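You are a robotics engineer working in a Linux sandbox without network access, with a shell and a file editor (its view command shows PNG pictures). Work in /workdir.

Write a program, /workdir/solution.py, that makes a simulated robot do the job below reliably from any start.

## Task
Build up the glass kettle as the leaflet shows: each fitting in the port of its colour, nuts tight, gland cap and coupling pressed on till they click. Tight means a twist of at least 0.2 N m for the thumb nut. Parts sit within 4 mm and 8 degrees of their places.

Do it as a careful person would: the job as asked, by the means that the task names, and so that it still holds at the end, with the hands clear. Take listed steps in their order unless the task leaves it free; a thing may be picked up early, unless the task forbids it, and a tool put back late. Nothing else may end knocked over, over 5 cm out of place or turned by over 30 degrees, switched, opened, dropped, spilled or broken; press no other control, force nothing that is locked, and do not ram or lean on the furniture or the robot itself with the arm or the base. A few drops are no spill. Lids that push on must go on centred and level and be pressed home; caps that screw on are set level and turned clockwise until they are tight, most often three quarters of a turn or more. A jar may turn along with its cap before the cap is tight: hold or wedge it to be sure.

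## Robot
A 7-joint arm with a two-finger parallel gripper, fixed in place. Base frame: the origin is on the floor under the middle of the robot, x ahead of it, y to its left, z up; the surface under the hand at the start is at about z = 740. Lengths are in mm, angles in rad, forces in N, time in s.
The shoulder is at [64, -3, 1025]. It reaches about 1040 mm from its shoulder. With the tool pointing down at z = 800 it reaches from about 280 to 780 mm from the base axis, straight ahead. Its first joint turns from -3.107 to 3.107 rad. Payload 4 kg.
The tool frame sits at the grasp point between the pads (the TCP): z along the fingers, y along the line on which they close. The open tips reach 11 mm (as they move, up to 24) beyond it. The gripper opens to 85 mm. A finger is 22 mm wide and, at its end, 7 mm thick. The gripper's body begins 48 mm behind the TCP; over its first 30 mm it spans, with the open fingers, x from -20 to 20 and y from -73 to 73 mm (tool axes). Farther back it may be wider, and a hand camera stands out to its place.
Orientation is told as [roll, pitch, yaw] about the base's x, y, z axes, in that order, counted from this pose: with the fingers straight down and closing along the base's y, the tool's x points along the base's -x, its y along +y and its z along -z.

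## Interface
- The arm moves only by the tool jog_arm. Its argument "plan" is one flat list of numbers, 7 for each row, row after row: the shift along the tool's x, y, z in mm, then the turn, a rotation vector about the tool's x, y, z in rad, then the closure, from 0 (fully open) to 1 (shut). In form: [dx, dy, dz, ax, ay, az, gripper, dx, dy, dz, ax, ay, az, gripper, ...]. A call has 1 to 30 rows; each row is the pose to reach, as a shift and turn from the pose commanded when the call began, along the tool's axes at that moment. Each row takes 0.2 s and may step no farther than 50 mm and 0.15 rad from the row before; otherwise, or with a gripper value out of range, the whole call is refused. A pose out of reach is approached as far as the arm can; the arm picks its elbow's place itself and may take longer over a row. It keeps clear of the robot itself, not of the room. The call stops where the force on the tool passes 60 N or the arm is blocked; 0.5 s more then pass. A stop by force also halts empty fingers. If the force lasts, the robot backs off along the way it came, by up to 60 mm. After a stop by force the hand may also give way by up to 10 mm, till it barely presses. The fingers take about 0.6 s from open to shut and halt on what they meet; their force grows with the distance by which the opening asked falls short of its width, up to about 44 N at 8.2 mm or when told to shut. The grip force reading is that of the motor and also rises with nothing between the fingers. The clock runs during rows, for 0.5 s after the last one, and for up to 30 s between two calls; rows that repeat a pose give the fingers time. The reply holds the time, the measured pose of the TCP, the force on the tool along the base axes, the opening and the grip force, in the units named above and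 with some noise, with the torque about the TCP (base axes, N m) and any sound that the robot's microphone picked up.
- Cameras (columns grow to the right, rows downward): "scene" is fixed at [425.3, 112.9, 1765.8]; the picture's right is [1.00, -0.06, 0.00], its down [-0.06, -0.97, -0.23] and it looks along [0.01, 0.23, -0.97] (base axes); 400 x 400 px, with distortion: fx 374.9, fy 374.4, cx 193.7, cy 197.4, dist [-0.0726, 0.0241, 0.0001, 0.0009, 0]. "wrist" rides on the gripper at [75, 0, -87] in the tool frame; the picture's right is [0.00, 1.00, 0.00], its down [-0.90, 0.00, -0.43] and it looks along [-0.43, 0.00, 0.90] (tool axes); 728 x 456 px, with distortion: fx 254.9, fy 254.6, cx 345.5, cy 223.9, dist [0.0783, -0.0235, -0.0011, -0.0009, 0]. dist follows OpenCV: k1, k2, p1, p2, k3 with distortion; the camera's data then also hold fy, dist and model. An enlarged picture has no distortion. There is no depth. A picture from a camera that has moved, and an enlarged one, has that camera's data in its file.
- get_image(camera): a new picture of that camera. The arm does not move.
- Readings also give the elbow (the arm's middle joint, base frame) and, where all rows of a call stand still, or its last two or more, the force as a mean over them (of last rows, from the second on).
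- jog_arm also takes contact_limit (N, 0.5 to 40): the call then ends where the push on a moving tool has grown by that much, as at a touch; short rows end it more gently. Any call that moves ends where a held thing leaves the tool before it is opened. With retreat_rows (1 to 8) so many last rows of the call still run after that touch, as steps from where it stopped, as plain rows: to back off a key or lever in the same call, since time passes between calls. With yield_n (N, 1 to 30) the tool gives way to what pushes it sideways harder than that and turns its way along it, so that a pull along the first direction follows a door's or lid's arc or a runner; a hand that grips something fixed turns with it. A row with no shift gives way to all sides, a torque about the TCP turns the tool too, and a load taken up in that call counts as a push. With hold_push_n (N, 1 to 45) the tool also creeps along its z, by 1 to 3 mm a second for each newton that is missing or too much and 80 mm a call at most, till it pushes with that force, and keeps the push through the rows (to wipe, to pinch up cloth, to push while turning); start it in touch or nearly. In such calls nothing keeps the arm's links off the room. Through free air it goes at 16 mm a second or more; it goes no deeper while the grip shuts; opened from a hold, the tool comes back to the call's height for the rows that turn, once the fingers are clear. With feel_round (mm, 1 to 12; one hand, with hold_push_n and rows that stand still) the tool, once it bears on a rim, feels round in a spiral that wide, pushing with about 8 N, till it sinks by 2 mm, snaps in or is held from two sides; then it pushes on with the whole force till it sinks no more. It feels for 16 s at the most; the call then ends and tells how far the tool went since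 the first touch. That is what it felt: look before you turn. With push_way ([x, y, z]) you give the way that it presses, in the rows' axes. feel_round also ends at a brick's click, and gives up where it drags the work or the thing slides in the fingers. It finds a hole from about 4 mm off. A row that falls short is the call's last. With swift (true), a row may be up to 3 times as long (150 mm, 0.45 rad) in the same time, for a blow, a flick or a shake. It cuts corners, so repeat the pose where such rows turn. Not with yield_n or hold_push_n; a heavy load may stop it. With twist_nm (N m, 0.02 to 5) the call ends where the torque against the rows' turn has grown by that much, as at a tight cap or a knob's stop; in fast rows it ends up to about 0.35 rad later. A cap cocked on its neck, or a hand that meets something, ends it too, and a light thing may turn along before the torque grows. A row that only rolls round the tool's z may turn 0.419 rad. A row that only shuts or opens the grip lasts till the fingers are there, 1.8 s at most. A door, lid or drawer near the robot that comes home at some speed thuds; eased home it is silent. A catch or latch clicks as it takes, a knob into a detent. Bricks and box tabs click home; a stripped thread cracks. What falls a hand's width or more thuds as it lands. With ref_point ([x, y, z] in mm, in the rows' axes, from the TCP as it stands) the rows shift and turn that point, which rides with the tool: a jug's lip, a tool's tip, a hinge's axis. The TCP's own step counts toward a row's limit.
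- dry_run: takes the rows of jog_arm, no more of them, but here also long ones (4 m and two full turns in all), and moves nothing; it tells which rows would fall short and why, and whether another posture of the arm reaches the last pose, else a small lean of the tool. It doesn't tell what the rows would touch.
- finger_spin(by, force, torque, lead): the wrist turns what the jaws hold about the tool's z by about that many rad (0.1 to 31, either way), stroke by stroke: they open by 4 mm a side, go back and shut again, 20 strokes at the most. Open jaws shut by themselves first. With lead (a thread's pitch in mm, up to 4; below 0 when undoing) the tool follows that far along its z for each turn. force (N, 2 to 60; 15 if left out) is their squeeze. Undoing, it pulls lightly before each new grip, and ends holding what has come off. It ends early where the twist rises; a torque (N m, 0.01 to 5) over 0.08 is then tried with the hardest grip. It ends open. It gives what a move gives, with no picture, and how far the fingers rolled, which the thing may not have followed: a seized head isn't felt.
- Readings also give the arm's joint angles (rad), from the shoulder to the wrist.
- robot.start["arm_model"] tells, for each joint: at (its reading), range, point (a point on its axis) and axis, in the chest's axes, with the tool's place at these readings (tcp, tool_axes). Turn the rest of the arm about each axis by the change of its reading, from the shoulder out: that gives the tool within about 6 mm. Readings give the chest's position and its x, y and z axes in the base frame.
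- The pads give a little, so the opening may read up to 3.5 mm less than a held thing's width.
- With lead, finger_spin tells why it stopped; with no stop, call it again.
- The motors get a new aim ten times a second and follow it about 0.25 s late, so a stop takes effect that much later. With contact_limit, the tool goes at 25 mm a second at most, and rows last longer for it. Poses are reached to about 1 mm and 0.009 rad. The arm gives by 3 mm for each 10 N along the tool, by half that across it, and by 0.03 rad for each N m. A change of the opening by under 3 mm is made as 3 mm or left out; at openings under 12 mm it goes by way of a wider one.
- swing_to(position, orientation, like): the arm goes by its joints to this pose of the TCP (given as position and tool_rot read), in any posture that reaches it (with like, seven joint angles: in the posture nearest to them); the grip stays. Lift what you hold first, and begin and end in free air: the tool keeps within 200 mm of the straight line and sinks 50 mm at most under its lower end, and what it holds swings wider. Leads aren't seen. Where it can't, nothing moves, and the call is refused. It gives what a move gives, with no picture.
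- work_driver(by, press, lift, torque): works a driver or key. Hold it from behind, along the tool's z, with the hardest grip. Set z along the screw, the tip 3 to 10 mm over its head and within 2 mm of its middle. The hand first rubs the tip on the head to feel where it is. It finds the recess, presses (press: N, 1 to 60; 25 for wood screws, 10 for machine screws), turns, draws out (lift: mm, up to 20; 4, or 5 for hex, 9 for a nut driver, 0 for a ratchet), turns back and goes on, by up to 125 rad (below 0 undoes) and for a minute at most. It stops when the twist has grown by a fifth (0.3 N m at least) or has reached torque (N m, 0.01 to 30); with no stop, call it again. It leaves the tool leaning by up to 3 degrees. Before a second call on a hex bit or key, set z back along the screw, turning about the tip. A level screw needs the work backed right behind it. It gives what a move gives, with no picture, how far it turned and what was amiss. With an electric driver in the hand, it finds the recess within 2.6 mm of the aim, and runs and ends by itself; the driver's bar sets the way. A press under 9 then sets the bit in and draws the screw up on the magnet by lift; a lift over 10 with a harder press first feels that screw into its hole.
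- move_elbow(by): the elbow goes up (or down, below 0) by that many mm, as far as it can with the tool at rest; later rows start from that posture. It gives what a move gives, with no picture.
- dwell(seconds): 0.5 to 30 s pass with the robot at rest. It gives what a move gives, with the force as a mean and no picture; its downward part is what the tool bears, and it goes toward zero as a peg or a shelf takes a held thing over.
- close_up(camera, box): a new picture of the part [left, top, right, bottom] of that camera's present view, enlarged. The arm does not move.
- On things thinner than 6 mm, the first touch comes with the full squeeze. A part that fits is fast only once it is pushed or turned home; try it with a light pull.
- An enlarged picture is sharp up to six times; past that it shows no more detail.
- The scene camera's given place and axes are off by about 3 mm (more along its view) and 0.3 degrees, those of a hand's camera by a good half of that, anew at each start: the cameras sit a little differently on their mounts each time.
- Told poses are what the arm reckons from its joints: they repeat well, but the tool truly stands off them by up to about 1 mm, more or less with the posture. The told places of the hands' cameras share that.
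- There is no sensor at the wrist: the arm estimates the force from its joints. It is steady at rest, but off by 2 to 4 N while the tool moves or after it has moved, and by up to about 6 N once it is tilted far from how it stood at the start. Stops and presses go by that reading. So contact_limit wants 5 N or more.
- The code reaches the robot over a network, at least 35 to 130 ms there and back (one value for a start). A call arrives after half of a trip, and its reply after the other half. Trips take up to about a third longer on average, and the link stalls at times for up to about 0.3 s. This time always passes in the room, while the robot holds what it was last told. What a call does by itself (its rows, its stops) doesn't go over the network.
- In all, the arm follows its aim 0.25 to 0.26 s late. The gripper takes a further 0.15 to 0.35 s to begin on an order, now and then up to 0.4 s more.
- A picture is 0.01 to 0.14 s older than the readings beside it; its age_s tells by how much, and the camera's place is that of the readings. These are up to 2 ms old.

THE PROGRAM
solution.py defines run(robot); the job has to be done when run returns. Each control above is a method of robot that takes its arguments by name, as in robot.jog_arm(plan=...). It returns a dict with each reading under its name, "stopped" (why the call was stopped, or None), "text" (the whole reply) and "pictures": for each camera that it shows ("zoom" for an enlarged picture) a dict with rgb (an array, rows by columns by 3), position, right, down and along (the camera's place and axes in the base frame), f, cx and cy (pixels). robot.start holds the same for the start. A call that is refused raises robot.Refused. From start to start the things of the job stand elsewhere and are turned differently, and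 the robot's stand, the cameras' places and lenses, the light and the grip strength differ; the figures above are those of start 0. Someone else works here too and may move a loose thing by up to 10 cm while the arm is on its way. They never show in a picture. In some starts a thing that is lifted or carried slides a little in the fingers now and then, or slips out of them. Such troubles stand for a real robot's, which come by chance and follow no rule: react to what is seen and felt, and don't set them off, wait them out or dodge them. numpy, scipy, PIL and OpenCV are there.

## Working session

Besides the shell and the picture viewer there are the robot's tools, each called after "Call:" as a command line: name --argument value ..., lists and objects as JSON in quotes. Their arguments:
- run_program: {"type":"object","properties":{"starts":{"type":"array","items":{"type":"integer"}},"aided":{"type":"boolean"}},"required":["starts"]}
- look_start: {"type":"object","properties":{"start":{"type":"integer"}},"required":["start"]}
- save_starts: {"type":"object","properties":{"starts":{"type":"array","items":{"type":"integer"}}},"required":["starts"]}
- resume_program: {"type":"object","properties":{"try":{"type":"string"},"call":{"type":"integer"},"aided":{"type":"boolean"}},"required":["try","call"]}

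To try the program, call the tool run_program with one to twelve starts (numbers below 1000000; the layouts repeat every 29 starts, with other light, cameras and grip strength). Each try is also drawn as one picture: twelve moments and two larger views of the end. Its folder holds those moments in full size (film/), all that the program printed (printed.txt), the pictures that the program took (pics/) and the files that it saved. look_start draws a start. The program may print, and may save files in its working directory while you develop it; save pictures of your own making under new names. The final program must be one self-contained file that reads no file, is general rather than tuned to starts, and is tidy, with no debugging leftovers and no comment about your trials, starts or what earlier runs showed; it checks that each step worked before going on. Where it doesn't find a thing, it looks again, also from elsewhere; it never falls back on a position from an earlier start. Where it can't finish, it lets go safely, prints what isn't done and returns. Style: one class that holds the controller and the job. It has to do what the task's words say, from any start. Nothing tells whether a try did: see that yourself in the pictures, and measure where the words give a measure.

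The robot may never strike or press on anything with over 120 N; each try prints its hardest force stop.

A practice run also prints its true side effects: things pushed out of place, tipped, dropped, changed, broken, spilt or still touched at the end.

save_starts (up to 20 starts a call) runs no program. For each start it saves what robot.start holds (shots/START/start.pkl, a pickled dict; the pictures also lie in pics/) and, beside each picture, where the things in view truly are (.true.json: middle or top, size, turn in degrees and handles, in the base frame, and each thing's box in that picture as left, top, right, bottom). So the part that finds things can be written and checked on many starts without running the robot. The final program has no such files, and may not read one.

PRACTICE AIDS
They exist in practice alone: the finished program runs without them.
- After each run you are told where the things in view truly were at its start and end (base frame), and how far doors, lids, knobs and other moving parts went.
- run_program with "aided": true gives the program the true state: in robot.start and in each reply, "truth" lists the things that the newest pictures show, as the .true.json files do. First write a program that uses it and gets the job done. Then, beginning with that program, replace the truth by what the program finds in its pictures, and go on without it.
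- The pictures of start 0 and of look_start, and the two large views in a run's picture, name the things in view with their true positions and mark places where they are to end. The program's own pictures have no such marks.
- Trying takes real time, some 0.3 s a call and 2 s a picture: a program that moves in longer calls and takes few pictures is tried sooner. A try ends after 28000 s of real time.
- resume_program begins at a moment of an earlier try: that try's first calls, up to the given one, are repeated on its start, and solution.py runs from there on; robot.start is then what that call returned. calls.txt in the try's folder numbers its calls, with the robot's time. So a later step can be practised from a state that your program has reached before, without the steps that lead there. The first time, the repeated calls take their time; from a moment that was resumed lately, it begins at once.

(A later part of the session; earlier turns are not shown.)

View /workdir/pics/m.png

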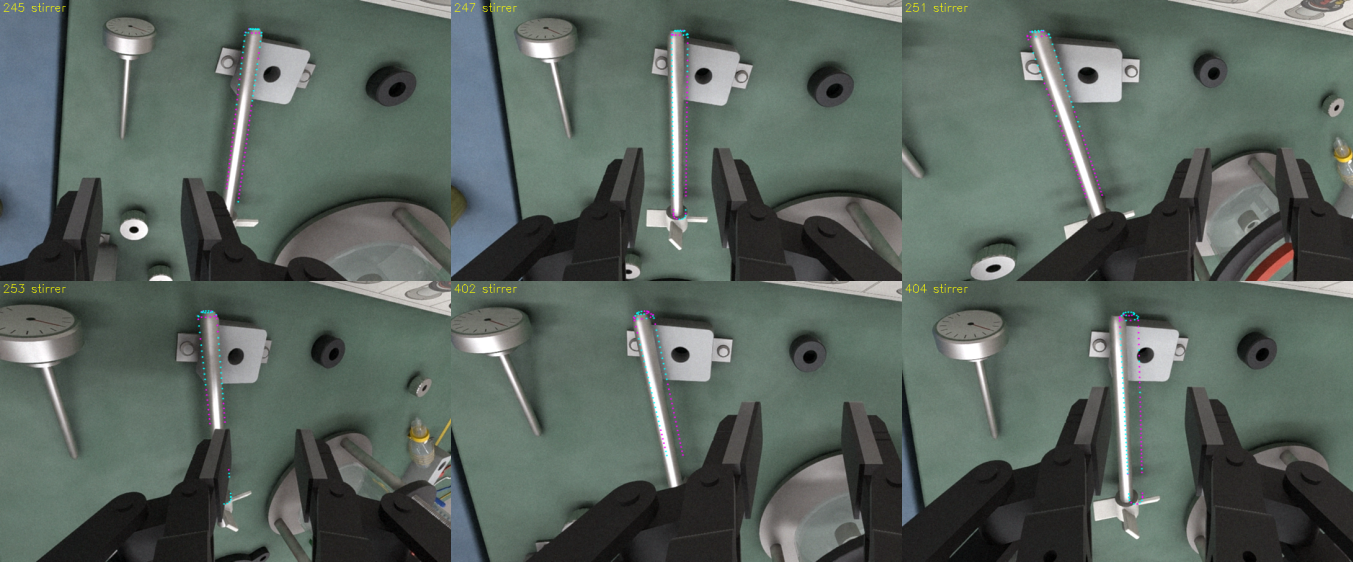

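```bash
cd /workdir && ls && wc -l dev/[a-h]_*.py
```

```text
L
S
build.py
dev
dev_ctx2
dev_ctx3
ed.py
mont.py
pics
runs
shots
solution.py
start0
truth.py
zm.py
   89 dev/a_geom.py
  121 dev/b_models.py
  321 dev/c_vision.py
  223 dev/d_find.py
  159 dev/e_scenery.py
  255 dev/f_arm.py
  186 dev/g_look.py
  387 dev/h_job.py
 1741 total
```

```bash
cd /workdir && cat dev/a_*.py dev/b_*.py
```

```text
"""Builds up the glass kettle in the order of its leaflet.

Every part is described as one or more solids of revolution. The hand camera finds the parts by
their colours and measures them by fitting their edges, on the bench, in the fingers and in place.
Lengths are in mm, angles in rad; a pose is a pair (origin, axes) in the base frame.
"""
import contextlib
import itertools
from functools import lru_cache

import cv2
import numpy as np
from scipy import ndimage
from scipy.spatial import cKDTree
from scipy.spatial.transform import Rotation

UP = np.array([0.0, 0.0, 1.0])
TOOL_DOWN = np.diag([-1.0, 1.0, -1.0])
TABLE_Z = 740.0
CAMERA_AT = np.array([75.0, 0.0, -87.5])
CAMERA_LEAN = 0.4454
WRIST_LENGTH = 310.0
OPEN = 85.0


# ---------------------------------------------------------------- geometry

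def unit(v):
    v = np.asarray(v, float)
    return v / np.maximum(np.linalg.norm(v, axis=-1, keepdims=True), 1e-12)


def turn(vector):
    """Rotation matrices for rotation vectors."""
    return Rotation.from_rotvec(np.array(vector, float)).as_matrix()


def turn_of(matrix):
    """Rotation vectors for rotation matrices."""
    return Rotation.from_matrix(matrix).as_rotvec()


def heading(angle):
    return np.stack([np.cos(angle), np.sin(angle), np.zeros_like(angle)], -1)


def azimuth(v):
    return np.arctan2(v[1], v[0])


def wrap(angle):
    return (angle + np.pi) % (2 * np.pi) - np.pi


def angle_between(a, b):
    return np.arccos(np.clip(unit(a) @ unit(b), -1, 1))


def frame(z, x=(0.8, 0.6, 0.01)):
    """Axes with the given z, and x as near to the given one as can be."""
    z = unit(z)
    y = unit(np.cross(z, x))
    return np.stack([np.cross(y, z), y, z], -1)


def tool_down(yaw, lean=0.0):
    """Tool axes with the fingers down; the camera is on the side opposite to yaw."""
    return turn(UP * yaw) @ TOOL_DOWN @ turn([0, lean, 0])


def compose(a, b):
    return a[0] + a[1] @ b[0], a[1] @ b[1]


def inverse(a):
    return -a[1].T @ a[0], a[1].T


def placed(pose, points):
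    return pose[0] + np.asarray(points, float) @ pose[1].T


def sphere(count):
    """Evenly spread directions."""
    k = np.arange(count) + 0.5
    z = 1 - 2 * k / count
    return heading(k * np.pi * (3 - 5 ** 0.5)) * np.sqrt(1 - z * z)[:, None] + z[:, None] * UP


# ---------------------------------------------------------------- the parts and the hand

RED, YELLOW, BLUE, GREEN, BLACK, HOLE, WHITE, STEEL, MIRROR, GLASS, COIL, BLADES, AIR = range(13)

STUD_CIRCLE, STUD_TOP = 72.0, 140.0
STUDS = STUD_CIRCLE * heading(np.radians([90.0, 210.0, 330.0]))
PORTS = dict(zip((RED, YELLOW, BLUE), 37.0 * heading(np.radians([270.0, 30.0, 150.0]))))


def solid(*outline, at=(0.0, 0.0)):
    """Faces (x, y, r0, h0, r1, h1, material) of a solid of revolution.

    The outline lists radius and height, and the material wherever it changes.
    """
    faces, material = [], None
    for a, b in zip(outline, outline[1:]):
        material = a[2] if len(a) > 2 else material
        faces.append((at[0], at[1], a[0], a[1], b[0], b[1] + 0.01 * (a[1] == b[1]), material))
    return faces


SHAPES = {name: np.array(faces, float) for name, faces in {
    "kettle": solid((83, 89.3, BLACK), (83, 95.3), (55.5, 95.3))
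    + solid((61.5, 96, GLASS), (61.5, 104), (49.7, 104), (49.7, 92))
    + solid((11, 29, WHITE), (11, 41), (8.3, 41), (5.4, 38), (5.4, 29))
    + sum((solid((4, 95.3, STEEL), (4, 139), (3, 140, WHITE), (0, 140), at=p) for p in STUDS), []),
    "stud": solid((4, 0, STEEL), (4, 17), (3, 18, WHITE), (0, 18)),
    "shaft": solid((5, 0, STEEL), (5, 13), (3, 15, WHITE), (0, 15)),
    "ring": solid((44, 0, RED), (60, 0), (60, 12), (44, 12), (44, 0)),
    "stirrer": solid((0, 0, STEEL), (3, 0), (5, 2), (5, 18, WHITE), (9, 18, BLADES), (9, 19), (25, 19),
                     (25, 35), (9, 35), (9, 36, WHITE), (5, 36, STEEL), (5, 178), (3, 180), (0, 180)),
    "plate": solid((0, 0, BLACK), (61, 0), (61, 10), (13.4, 10, MIRROR), (13.4, 44, WHITE), (10.7, 44, STEEL),
                   (9.4, 42.8, HOLE), (9.4, 0))
    + sum((solid((4.8, 0, BLACK), (11, 0), (11, 10), (4.8, 10, HOLE), (4.8, 0), (0, 0), at=p)
           for p in STUDS), [])
    + sum((solid((13.4, 10, colour), (13.4, 26), (10.7, 26), (9.4, 24.8), (9.4, 10.1, HOLE), (0, 10.1), at=p)
           for colour, p in PORTS.items()), []),
    "nut": solid((4.1, 0, WHITE), (8, 0, MIRROR), (8, 5, WHITE), (12.4, 5, MIRROR), (12.4, 17, WHITE),
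                 (4.1, 17, HOLE), (4.1, 0)),
    "gland": solid((5.4, 0, WHITE), (7.5, 0), (9, 2), (9, 21), (13, 21), (13, 37), (8.6, 37), (8.6, 45),
                   (7.7, 46), (5.4, 46, HOLE), (5.4, 0)),
    "cap": solid((9, 0, BLACK), (13, 0), (13, 13), (12, 14), (5.3, 14, HOLE), (5.3, 10), (9, 10), (9, 0)),
    "coupling": solid((5.2, 15, HOLE), (5.2, 0, GREEN), (11, 0), (11, 22), (0, 22)),
    "pocket": solid((0, 0, STEEL), (3, 0), (5, 2), (5, 46), (7, 46), (9, 49), (9, 68, RED), (12, 68),
                    (12, 84), (4.5, 84), (3, 82, HOLE), (3, 70), (0, 70)),
    "thermometer": solid((0, 0, STEEL), (0.7, 0), (2.5, 4), (2.5, 72), (8, 72), (8, 78), (16, 78), (17, 79),
                         (17, 89), (16, 90, WHITE), (0, 90)),
    "funnel": solid((0, 0, GLASS), (2.5, 0), (4, 12), (7, 12), (9, 15), (9, 34, YELLOW), (12, 34), (12, 43),
                    (6, 43, GLASS), (6, 60), (17, 72), (17, 103), (12, 111), (12, 129), (8.3, 129), (8.3, 111))
    + sum((solid((17.3, h - 0.4, YELLOW), (17.3, h + 0.8)) for h in (78, 86, 94, 102)), []),
    "stopper": solid((0, 0, YELLOW), (5.5, 0), (7, 2), (7, 14), (11, 14), (11, 28), (9.5, 30), (0, 30)),
    "condenser": solid((6, 0, GLASS), (7, 0), (9, 3), (9, 22, BLUE), (12, 22), (12, 31), (8, 31, GLASS),
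                       (16, 38, COIL), (16, 102, GLASS), (12, 107), (12, 126), (8.3, 126), (8.3, 107)),
    "nozzle": solid((2, 0, BLUE), (5.5, 0), (7, 2), (7, 14), (11, 14), (11, 27), (9.2, 29), (4.7, 29),
                    (4.7, 45.5), (3, 49), (2, 49, HOLE), (2, 0)),
}.items()}


def shape_of(name):
    return name.split()[0]


def length_of(shape):
    return round(SHAPES[shape][:, [3, 5]].max(), 1)


def finger_reach(width):
    """How far the finger tips stand beyond the TCP at an opening."""
    return np.sqrt(57.5 ** 2 - (width / 2 - 5.7) ** 2) - 33.0


def hand_boxes(width):
    """The fingers, palm, camera and wrist as boxes (low corner, high corner) in the tool frame."""
    w, tip, boxes = width / 2, finger_reach(width), []
    for half, thick, near, far in ((11, 8, 0, 38), (8, 14.5, 5, 38), (14, 25, 38, 47), (19.5, 32, 47, 75)):
        boxes += [((-half, w, tip - far), (half, w + thick, tip - near)),
                  ((-half, -w - thick, tip - far), (half, -w, tip - near))]
    return np.array(boxes + [((-20, -73, -104), (20, 73, -48)), ((-38, -38, -260), (38, 38, -103)),
                             ((-55, -20, -121), (-30, 20, -84)), ((38, -14, -125), (98, 14, -84)),
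                             ((35, -48, -168), (78, 48, -138)), ((-58, -58, -365), (58, 58, -250))], float)


FINGERS_AND_PALM = slice(9)


def body_of(shape):
    """The faces of a shape, for the kettle with a wall round its stand."""
    return np.vstack([SHAPES[shape]] + [(0, 0, 83, 0, 83, 89, GLASS)] * (shape == "kettle"))


@lru_cache(maxsize=None)
def surface_of(shape):
    """Points a few mm apart all over a shape."""
    points = []
    for x, y, r0, h0, r1, h1, _ in body_of(shape):
        for share in np.linspace(0, 1, int(np.hypot(r1 - r0, h1 - h0) / 6) + 2):
            r, h = r0 + share * (r1 - r0), h0 + share * (h1 - h0)
            count = 4 * int(np.clip(r, 2, 5 + r / 5))
            points.append([x, y, h] + r * heading(np.arange(count) * 2 * np.pi / count))
    return np.unique(np.vstack(points).round(1), axis=0)


def box_of(shape):
    return np.array([(surface_of(shape).min(0), surface_of(shape).max(0))])


def gap_between(boxes, points, cap=40.0):
    """The least gap between boxes and points; below zero where they overlap."""
    points = points[((points > boxes[:, 0].min(0) - cap) & (points < boxes[:, 1].max(0) + cap)).all(1)][:, None]
    return np.maximum(boxes[:, 0] - points, points - boxes[:, 1]).max(-1).min(initial=cap)


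def height_of(pose, boxes):
    """How far boxes at a pose keep above the table."""
    return pose[0][2] + (boxes * pose[1][2]).min(1).sum(-1).min() - TABLE_Z


def clearance(pose, boxes, points):
    return min(gap_between(boxes, (points - pose[0]) @ pose[1]), height_of(pose, boxes))
```

```bash
cd /workdir && cat dev/c_*.py
```

```text
# ---------------------------------------------------------------- pictures

#                     red  yellow  blue  green  black  hole  white
TYPICAL = np.array([(200, 62, 60), (235, 190, 60), (55, 90, 175), (55, 135, 75), (55, 55, 56), (15, 15, 15),
                    (200, 200, 198), (0, 0, 0), (0, 0, 0), (0, 0, 0), (0, 0, 0), (0, 0, 0), (100, 120, 108)], float)
OPPONENT = np.array([(1 / 3, 1 / 3, 1 / 3), (1.5, -1.5, 0), (0, -1.5, 1.5)])
MAT_TINT = np.array([-0.19, 0.0, -0.11])
RED_MAP, YELLOW_MAP, BLUE_MAP, GREEN_MAP, DARK_MAP, LIGHT_MAP, MAT_MAP, BLUE_MAT_MAP = range(8)


def balance_of(pictures):
    """Gains that bring the green mat in these pictures to a standard colour and brightness."""
    logs = np.vstack([np.log(cv2.blur(p["rgb"].astype(np.float32), (5, 5))[::3, ::3] + 1).reshape(-1, 3)
                      for p in pictures])
    tint = logs[:, [0, 2]] - logs[:, [1]]
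    greenish = (tint[:, 0] < -0.06) & (tint[:, 1] < 0.03) & (tint.sum(1) < -0.14) & (tint.sum(1) > -0.55)
    if greenish.sum() < 100:
        return np.ones(3)
    centre = np.median(tint[greenish], 0)
    for _ in range(3):
        mat = np.linalg.norm(tint - centre, axis=1) < 0.07
        centre = np.median(tint[mat], 0)
    return np.exp(MAT_TINT - [centre[0], 0, centre[1]]) * 120 / np.exp(np.median(logs[mat, 1]))


def make_view(picture, gains, mount=None, width=None):
    """A picture with its camera's pose; for the hand camera, corrected by how it sits on its mount."""
    rgb = picture["rgb"]
    if "dist" in picture:
        lens = np.array([(picture["f"], 0, picture["cx"]), (0, picture["fy"], picture["cy"]), (0, 0, 1)])
        plain = np.array([(picture["f"], 0, picture["cx"]), (0, picture["f"], picture["cy"]), (0, 0, 1)])
        rgb = cv2.undistort(rgb, lens, np.array(picture["dist"], float), None, plain)
    axes = frame(picture["along"], picture["right"])
    view = {"rgb": rgb, "gains": np.float32(gains), "f": picture["f"], "width": width,
            "centre": np.array([picture["cx"], picture["cy"]]),
            "eye": np.array(picture["position"], float), "axes": axes}
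    if mount is not None:
        tool_axes = axes @ camera_axes().T
        view["tool"] = (view["eye"] - tool_axes @ CAMERA_AT, tool_axes)
        remount(view, mount)
    return view


def camera_axes():
    return frame([-np.sin(CAMERA_LEAN), 0, np.cos(CAMERA_LEAN)], [0, 1, 0])


def remount(view, mount):
    view["eye"], view["axes"] = compose(view["tool"], (CAMERA_AT + mount[:3], turn(mount[3:]) @ camera_axes()))


def project(view, points):
    """Pixels and depths of points."""
    local = (points - view["eye"]) @ view["axes"]
    depth = np.maximum(local[..., 2], 1.0)
    return view["f"] * local[..., :2] / depth[..., None] + view["centre"], depth


def rays_of(view, pixels):
    slopes = (np.asarray(pixels, float) - view["centre"]) / view["f"]
    return unit(np.concatenate([slopes, np.ones(slopes.shape[:-1] + (1,))], -1) @ view["axes"].T)


def in_picture(view, pixels, margin=0):
    height, width = view["rgb"].shape[:2]
    return ((pixels >= margin) & (pixels <= np.array([width, height]) - 1 - margin)).all(-1)


def rectify(view, image, grid, height):
    """The image as it falls on a level plane, on a grid (pose of its corner, cell, columns and rows)."""
    (corner, axes), cell, size = grid
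    lens = np.array([(view["f"], 0, view["centre"][0]), (0, view["f"], view["centre"][1]), (0, 0, 1)])
    to_camera = view["axes"].T @ np.stack([cell * axes[:, 0], cell * axes[:, 1], corner + height * UP - view["eye"]], 1)
    plane = cv2.warpPerspective(image, lens @ to_camera, size, flags=cv2.INTER_LINEAR | cv2.WARP_INVERSE_MAP)
    plane[to_camera[2, 0] * np.arange(size[0]) + to_camera[2, 1] * np.arange(size[1])[:, None] < -to_camera[2, 2]] = 0
    return plane


def grid_round(centre, axes, half_x, half_y, cell):
    corner = np.r_[centre[:2], TABLE_Z] - axes @ [half_x, half_y, 0]
    return (corner, axes), cell, (int(2 * half_x / cell) + 1, int(2 * half_y / cell) + 1)


def grid_points(grid, rows, columns, heights):
    return placed(grid[0], np.stack([columns * grid[1], rows * grid[1], heights], -1))


def ring_mean(image, inner, outer, cell):
    """The mean of a grid over a ring round each cell."""
    offsets = np.arange(-int(outer / cell) - 1, int(outer / cell) + 2) * cell
    radius = np.hypot(offsets, offsets[:, None])
    mask = np.clip((outer - radius) / cell + 0.5, 0, 1) * (np.clip((radius - inner) / cell + 0.5, 0, 1) if inner else 1)
    return cv2.filter2D(image, -1, np.float32(mask / mask.sum()), borderType=cv2.BORDER_CONSTANT)


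def behind_hand(view, points):
    """Which points the hand hides from its own camera."""
    if "tool" not in view:
        return np.zeros(len(points), bool)
    to_tool = inverse(view["tool"])
    eye = placed(to_tool, view["eye"])
    ways = placed(to_tool, points) - eye + 1e-9
    spans = (hand_boxes(view["width"] + 2)[None, FINGERS_AND_PALM] - eye) / ways[:, None, None]
    enter, leave = spans.min(2).max(-1), spans.max(2).min(-1)
    return ((enter < leave) & (enter < 1) & (leave > 0)).any(1)


def open_part(view):
    """Mask of the pixels that show the room and not the hand."""
    if "open" not in view:
        mask = (view["rgb"].max(-1) > 0).astype(np.uint8)
        if "tool" in view:
            for box in hand_boxes(view["width"])[FINGERS_AND_PALM]:
                corners = np.array(list(itertools.product(*(box + [[-2], [2]]).T)))
                pixels = project(view, placed(view["tool"], corners))[0]
                cv2.fillConvexPoly(mask, cv2.convexHull(np.clip(pixels, -2e4, 2e4).astype(np.int32)), 0)
        view["open"] = mask
    return view["open"]


def colour_maps(view):
    """How far (0 to 255) each pixel is red, yellow, blue, green, dark, light, green mat or blue mat."""
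    if "maps" not in view:
        def above(value, level, softness):
            return np.clip(0.5 + (value - level) / softness, 0, 1)

        logs = np.log(cv2.GaussianBlur(view["rgb"] * view["gains"], (0, 0), 0.8) + 3)
        u, v = logs[..., 0] - logs[..., 1], logs[..., 2] - logs[..., 1]
        light = logs.max(-1) - np.log(123, dtype=np.float32)
        red = above(u, 0.42, 0.2) * above(v, -0.5, 0.2)
        yellow = above(-v, 0.4, 0.2) * above(u, -0.1, 0.1) * (1 - red)
        blue = above(v, 0.33, 0.14)
        green = above(-u, 0.43, 0.15) * above(-v, 0.2, 0.1)
        rest = np.clip(1 - red - yellow - blue - green, 0, 1)
        lit = above(light, -0.95, 0.3)
        mat = rest * lit * above(-u - 0.6 * v, 0.14, 0.08) * above(-u, 0.08, 0.05) * above(-v, 0.0, 0.06)
        blue_mat = (rest - mat) * lit * above(v - u, 0.2, 0.1)
        grey = rest - mat - blue_mat
        pale = above(light, -0.1, 0.3)
        maps = np.stack([red, yellow, blue, green, grey * (1 - pale), grey * pale, mat, blue_mat], -1)
        view["maps"] = (255 * maps * open_part(view)[..., None]).astype(np.uint8)
    return view["maps"]


def cast(faces, eye, rays):
    """Distance to and material of what rays from an eye meet first, all in a shape's own frame."""
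    x, y, r0, h0, r1, h1, material = faces.T
    slope = (r1 - r0) / (h1 - h0)
    ex, ey, radius = eye[0] - x, eye[1] - y, r0 + slope * (eye[2] - h0)
    dx, dy, dz = rays.T[:, :, None]
    a = dx * dx + dy * dy - (slope * dz) ** 2 + 1e-12
    b = ex * dx + ey * dy - radius * slope * dz
    square = b * b - a * (ex * ex + ey * ey - radius * radius)
    root = np.sqrt(np.maximum(square, 0))
    nearest = np.full(square.shape, np.inf)
    for t in ((-b - root) / a, (-b + root) / a):
        share = (eye[2] + t * dz - h0) / (h1 - h0)
        nearest = np.where((square > 0) & (t > 0) & (share >= 0) & (share <= 1), np.minimum(nearest, t), nearest)
    distance = nearest.min(1)
    return distance, np.where(np.isfinite(distance), material[nearest.argmin(1)], AIR).astype(int)


def outline_of(faces, eye, spacing):
    """Points and directions along all rims and flanks of a shape, and which of them are flanks."""
    points, ways, flank = [], [], []
    rims = np.unique(np.vstack([faces[:, :4], faces[:, [0, 1, 4, 5]]]).round(1), axis=0)
    for x, y, r, h in rims[rims[:, 2] > 1]:
        count = int(np.clip(2 * np.pi * r / spacing, 12, 140))
        out = heading(np.arange(count) * 2 * np.pi / count)
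        points.append([x, y, h] + r * out)
        ways.append(np.cross(UP, out))
        flank += [False] * count
    for x, y, r0, h0, r1, h1, _ in faces[np.abs(faces[:, 5] - faces[:, 3]) > 2.5]:
        count = int(np.clip(abs(h1 - h0) / spacing, 1, 40))
        slope = (r1 - r0) / (h1 - h0)
        h = h0 + (h1 - h0) * (np.arange(count) + 0.5) / count
        r = r0 + slope * (h - h0)
        cosine = (r[0] + slope * (eye[2] - h[0])) / max(np.hypot(eye[0] - x, eye[1] - y), 1e-6)
        for side in (-1, 1) if abs(cosine) < 1 else ():
            out = heading(azimuth(eye[:2] - [x, y]) + side * np.arccos(cosine))
            points.append([x, y, 0] + r[:, None] * out + h[:, None] * UP)
            ways.append(np.tile(unit(slope * out + UP), (count, 1)))
            flank += [True] * count
    return np.vstack(points), np.vstack(ways), np.array(flank)


def edges_of(shape, pose, view, others=()):
    """The edges of a shape that a view should show, each with the change of colour across it."""
    faces = SHAPES[shape]
    eye = placed(inverse(pose), view["eye"])
    points, ways, flank = outline_of(faces, eye, max(1.5, 4 * np.linalg.norm(eye) / view["f"]))
    keep = in_picture(view, project(view, placed(pose, points))[0], 3) & ~behind_hand(view, placed(pose, points))
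    points, ways, flank = points[keep], ways[keep], flank[keep]
    across = unit(np.cross(ways, points - eye))
    (near_a, a), (near_b, b) = (cast(faces, eye, unit(points + side * across - eye)) for side in (0.3, -0.3))
    distance = np.linalg.norm(points - eye, axis=1)
    keep = (np.maximum(near_a, near_b) > distance - 1.0) & (np.minimum(near_a, near_b) < distance + 4.0)
    keep &= (a != BLADES) & (b != BLADES) & ~((a == b) & (flank | np.isin(a, (GLASS, COIL, HOLE, MIRROR, BLACK))))
    keep &= ~(np.isin(a, (GLASS, COIL)) & np.isin(b, (GLASS, COIL)))
    for other, other_pose in others:
        to_other = inverse(other_pose)
        origin = placed(to_other, view["eye"])
        keep &= cast(SHAPES[other], origin, unit(placed(to_other, placed(pose, points)) - origin))[0] > distance - 0.5
    points, across, flank, a, b = points[keep], across[keep], flank[keep], a[keep], b[keep]
    coloured = (a <= GREEN) | (b <= GREEN)
    vague = (a > WHITE) & (a < AIR), (b > WHITE) & (b < AIR)
    change = (TYPICAL[np.where(vague[0], AIR, a)] - TYPICAL[np.where(vague[1], AIR, b)]) @ OPPONENT.T
    change[coloured & (a != HOLE) & (b != HOLE), 0] = 0
    unsigned = (a == b) | ((vague[0] | vague[1]) & (np.minimum(a, b) > WHITE))
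    change[unsigned] = 0
    shiny = (np.isin(a, (STEEL, MIRROR)) | np.isin(b, (STEEL, MIRROR))) & (np.maximum(a, b) == AIR)
    weight = np.where(shiny & flank, 0.15, np.where(unsigned, 0.4, 1.0))
    return {"points": points, "across": across, "change": unit(change), "unsigned": unsigned, "weight": weight}


def edge_pixels(edges, pose, view):
    """Where the edges lie in the picture, the directions across them, and their size of a pixel."""
    pixels, depth = project(view, placed(pose, edges["points"]))
    normals = unit(project(view, placed(pose, edges["points"] + edges["across"]))[0] - pixels)
    return pixels, normals, depth / view["f"]


def edge_strength(edges, view, pixels, normals, blur=0.8):
    """Contrast of the expected kind, and the brightness, at a row of pixels for each edge."""
    if "opponent" not in view:
        view["opponent"] = cv2.GaussianBlur((view["rgb"] * view["gains"]) @ np.float32(OPPONENT.T), (0, 0), 0.8)
    image = cv2.GaussianBlur(view["opponent"], (0, 0), blur) if blur > 0.8 else view["opponent"]
    across, along = 1.5 * blur * normals[:, None], normals[:, None, ::-1] * [1, -1]
    a, b = (sum(cv2.remap(image, np.float32(pixels + side * across + k * along), None, cv2.INTER_LINEAR,
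                          borderMode=cv2.BORDER_REPLICATE) for k in (-1.5, 0, 1.5)) / 3 for side in (1, -1))
    signed = np.maximum(np.einsum("nkc,nc->nk", a - b, edges["change"]), 0)
    contrast = np.where(edges["unsigned"][:, None], np.linalg.norm(a - b, axis=-1), signed)
    return contrast, (a[..., 0] + b[..., 0]) / 2 + 25


def nearest_edges(edges, pose, view, reach):
    """For each edge: how far off (mm) the likeliest edge within reach lies, and how distinct it is."""
    pixels, normals, scale = edge_pixels(edges, pose, view)
    span = max(reach / np.median(scale), 2.0)
    stride = max(0.5, span / 30)
    steps = np.arange(-np.ceil(span / stride) - 1, np.ceil(span / stride) + 2) * stride
    contrast, brightness = edge_strength(edges, view, pixels[:, None] + steps[:, None] * normals[:, None], normals)
    left, mid, right = contrast[:, :-2], contrast[:, 1:-1], contrast[:, 2:]
    relative = mid / brightness[:, 1:-1]
    merit = ((mid >= left) & (mid > right)) * relative ** 2 / (relative ** 2 + 0.09 ** 2)
    best = (merit * np.exp(-(steps[1:-1] / span) ** 2)).argmax(1)
    rows = np.arange(len(best))
    left, mid, right = left[rows, best], mid[rows, best], right[rows, best]
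    offset = steps[1:-1][best] + stride * np.clip((right - left) / (2 * (2 * mid - left - right) + 1e-6), -0.5, 0.5)
    return offset * scale, merit[rows, best], scale


def best_shift(pairs, pose, shifts, step):
    """Of shifts that lie a step apart, the one that lays a pose's edges on the most contrast in their views."""
    total = 0
    for edges, view in pairs:
        pixels, normals, scale = edge_pixels(edges, pose, view)
        centre, stride = placed(pose, edges["points"].mean(0)), max(step / np.median(scale), 1.0)
        moves = np.round((project(view, centre + shifts)[0] - project(view, centre)[0]) / stride)
        moves, index = np.unique(moves, axis=0, return_inverse=True)
        contrast, brightness = edge_strength(edges, view, pixels[:, None] + stride * moves, normals, max(0.6 * stride, 0.8))
        total = total + (edges["weight"] @ (contrast / (contrast + 0.15 * brightness)))[index.ravel()]
    return shifts[total.argmax()]


def fit(shape, pose, views, spread, search=0.0, reach=2.0, finest=0.7, others=(), mount=None, about=None,
        axes=np.eye(3)):
    """Fits a pose to the edges in some views.

    spread tells how far the pose may be off (three shifts, three turns, along axes and about a point).
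    With mount, the hand camera's place on its mount is fitted too, in place.
    Returns the pose and the share of its edges that the views bear out.
    """
    middle = UP * length_of(shape) / 2 if about is None else about
    start = (placed(pose, middle), pose[1])
    basis = np.kron(np.eye(2), axes)
    count = 6 if mount is None else 12
    belief = np.diag(1 / np.array([1.0] * 6 + [2.0] * 3 + [0.004] * 3) ** 2)[:count, :count]
    belief[:6, :6] = basis @ np.diag(1 / np.array(spread, float) ** 2) @ basis.T

    def visible():
        pairs = [(edges_of(shape, pose, view, others), view) for view in views]
        return [pair for pair in pairs if len(pair[0]["points"]) > 10]

    pairs = visible()
    if pairs and search:
        step = max(0.6, search / (9 if min(spread[:3]) > 1 else 18))
        counts = [int(min(search, 2 * s) / step) for s in spread[:3]]
        shifts = step * np.array(list(itertools.product(*(range(-n, n + 1) for n in counts)))) @ axes.T
        pose = (pose[0] + best_shift(pairs, pose, shifts, step), pose[1])
    support = 0.0
    for k, within in enumerate(np.geomspace(reach, finest, 9)):
        pairs = visible() if k % 3 == 0 else pairs
        if not pairs:
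            return pose, 0.0
        centre = placed(pose, middle)
        state = np.r_[centre - start[0], turn_of(pose[1] @ start[1].T), () if mount is None else mount]
        normal, gradient, borne, due = belief.copy(), -belief @ state, 0.0, 0.0
        for edges, view in pairs:
            offset, merit, scale = nearest_edges(edges, pose, view, within)
            points, across = placed(pose, edges["points"]), edges["across"] @ pose[1].T
            rows = [across, np.cross(points - centre, across)]
            if mount is not None:
                rows += [-across @ view["tool"][1], -np.cross(points - view["eye"], across) @ view["tool"][1]]
            rows = np.hstack(rows)
            noise = 0.35 * within + 0.3 * scale
            weight = edges["weight"] * merit / (1 + (offset / noise) ** 2) / noise ** 2
            normal += rows.T @ (rows * weight[:, None])
            gradient += rows.T @ (offset * weight)
            borne += edges["weight"] @ (merit * (np.abs(offset) < 0.65 * finest + 0.7 * scale))
            due += edges["weight"].sum()
        change = np.linalg.solve(normal, gradient)
        rotation = turn(change[3:6]) @ pose[1]
        pose, support = (centre + change[:3] - rotation @ middle, rotation), borne / due
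        if mount is not None:
            mount += change[6:]
            for view in views:
                remount(view, mount)
    return pose, support
```

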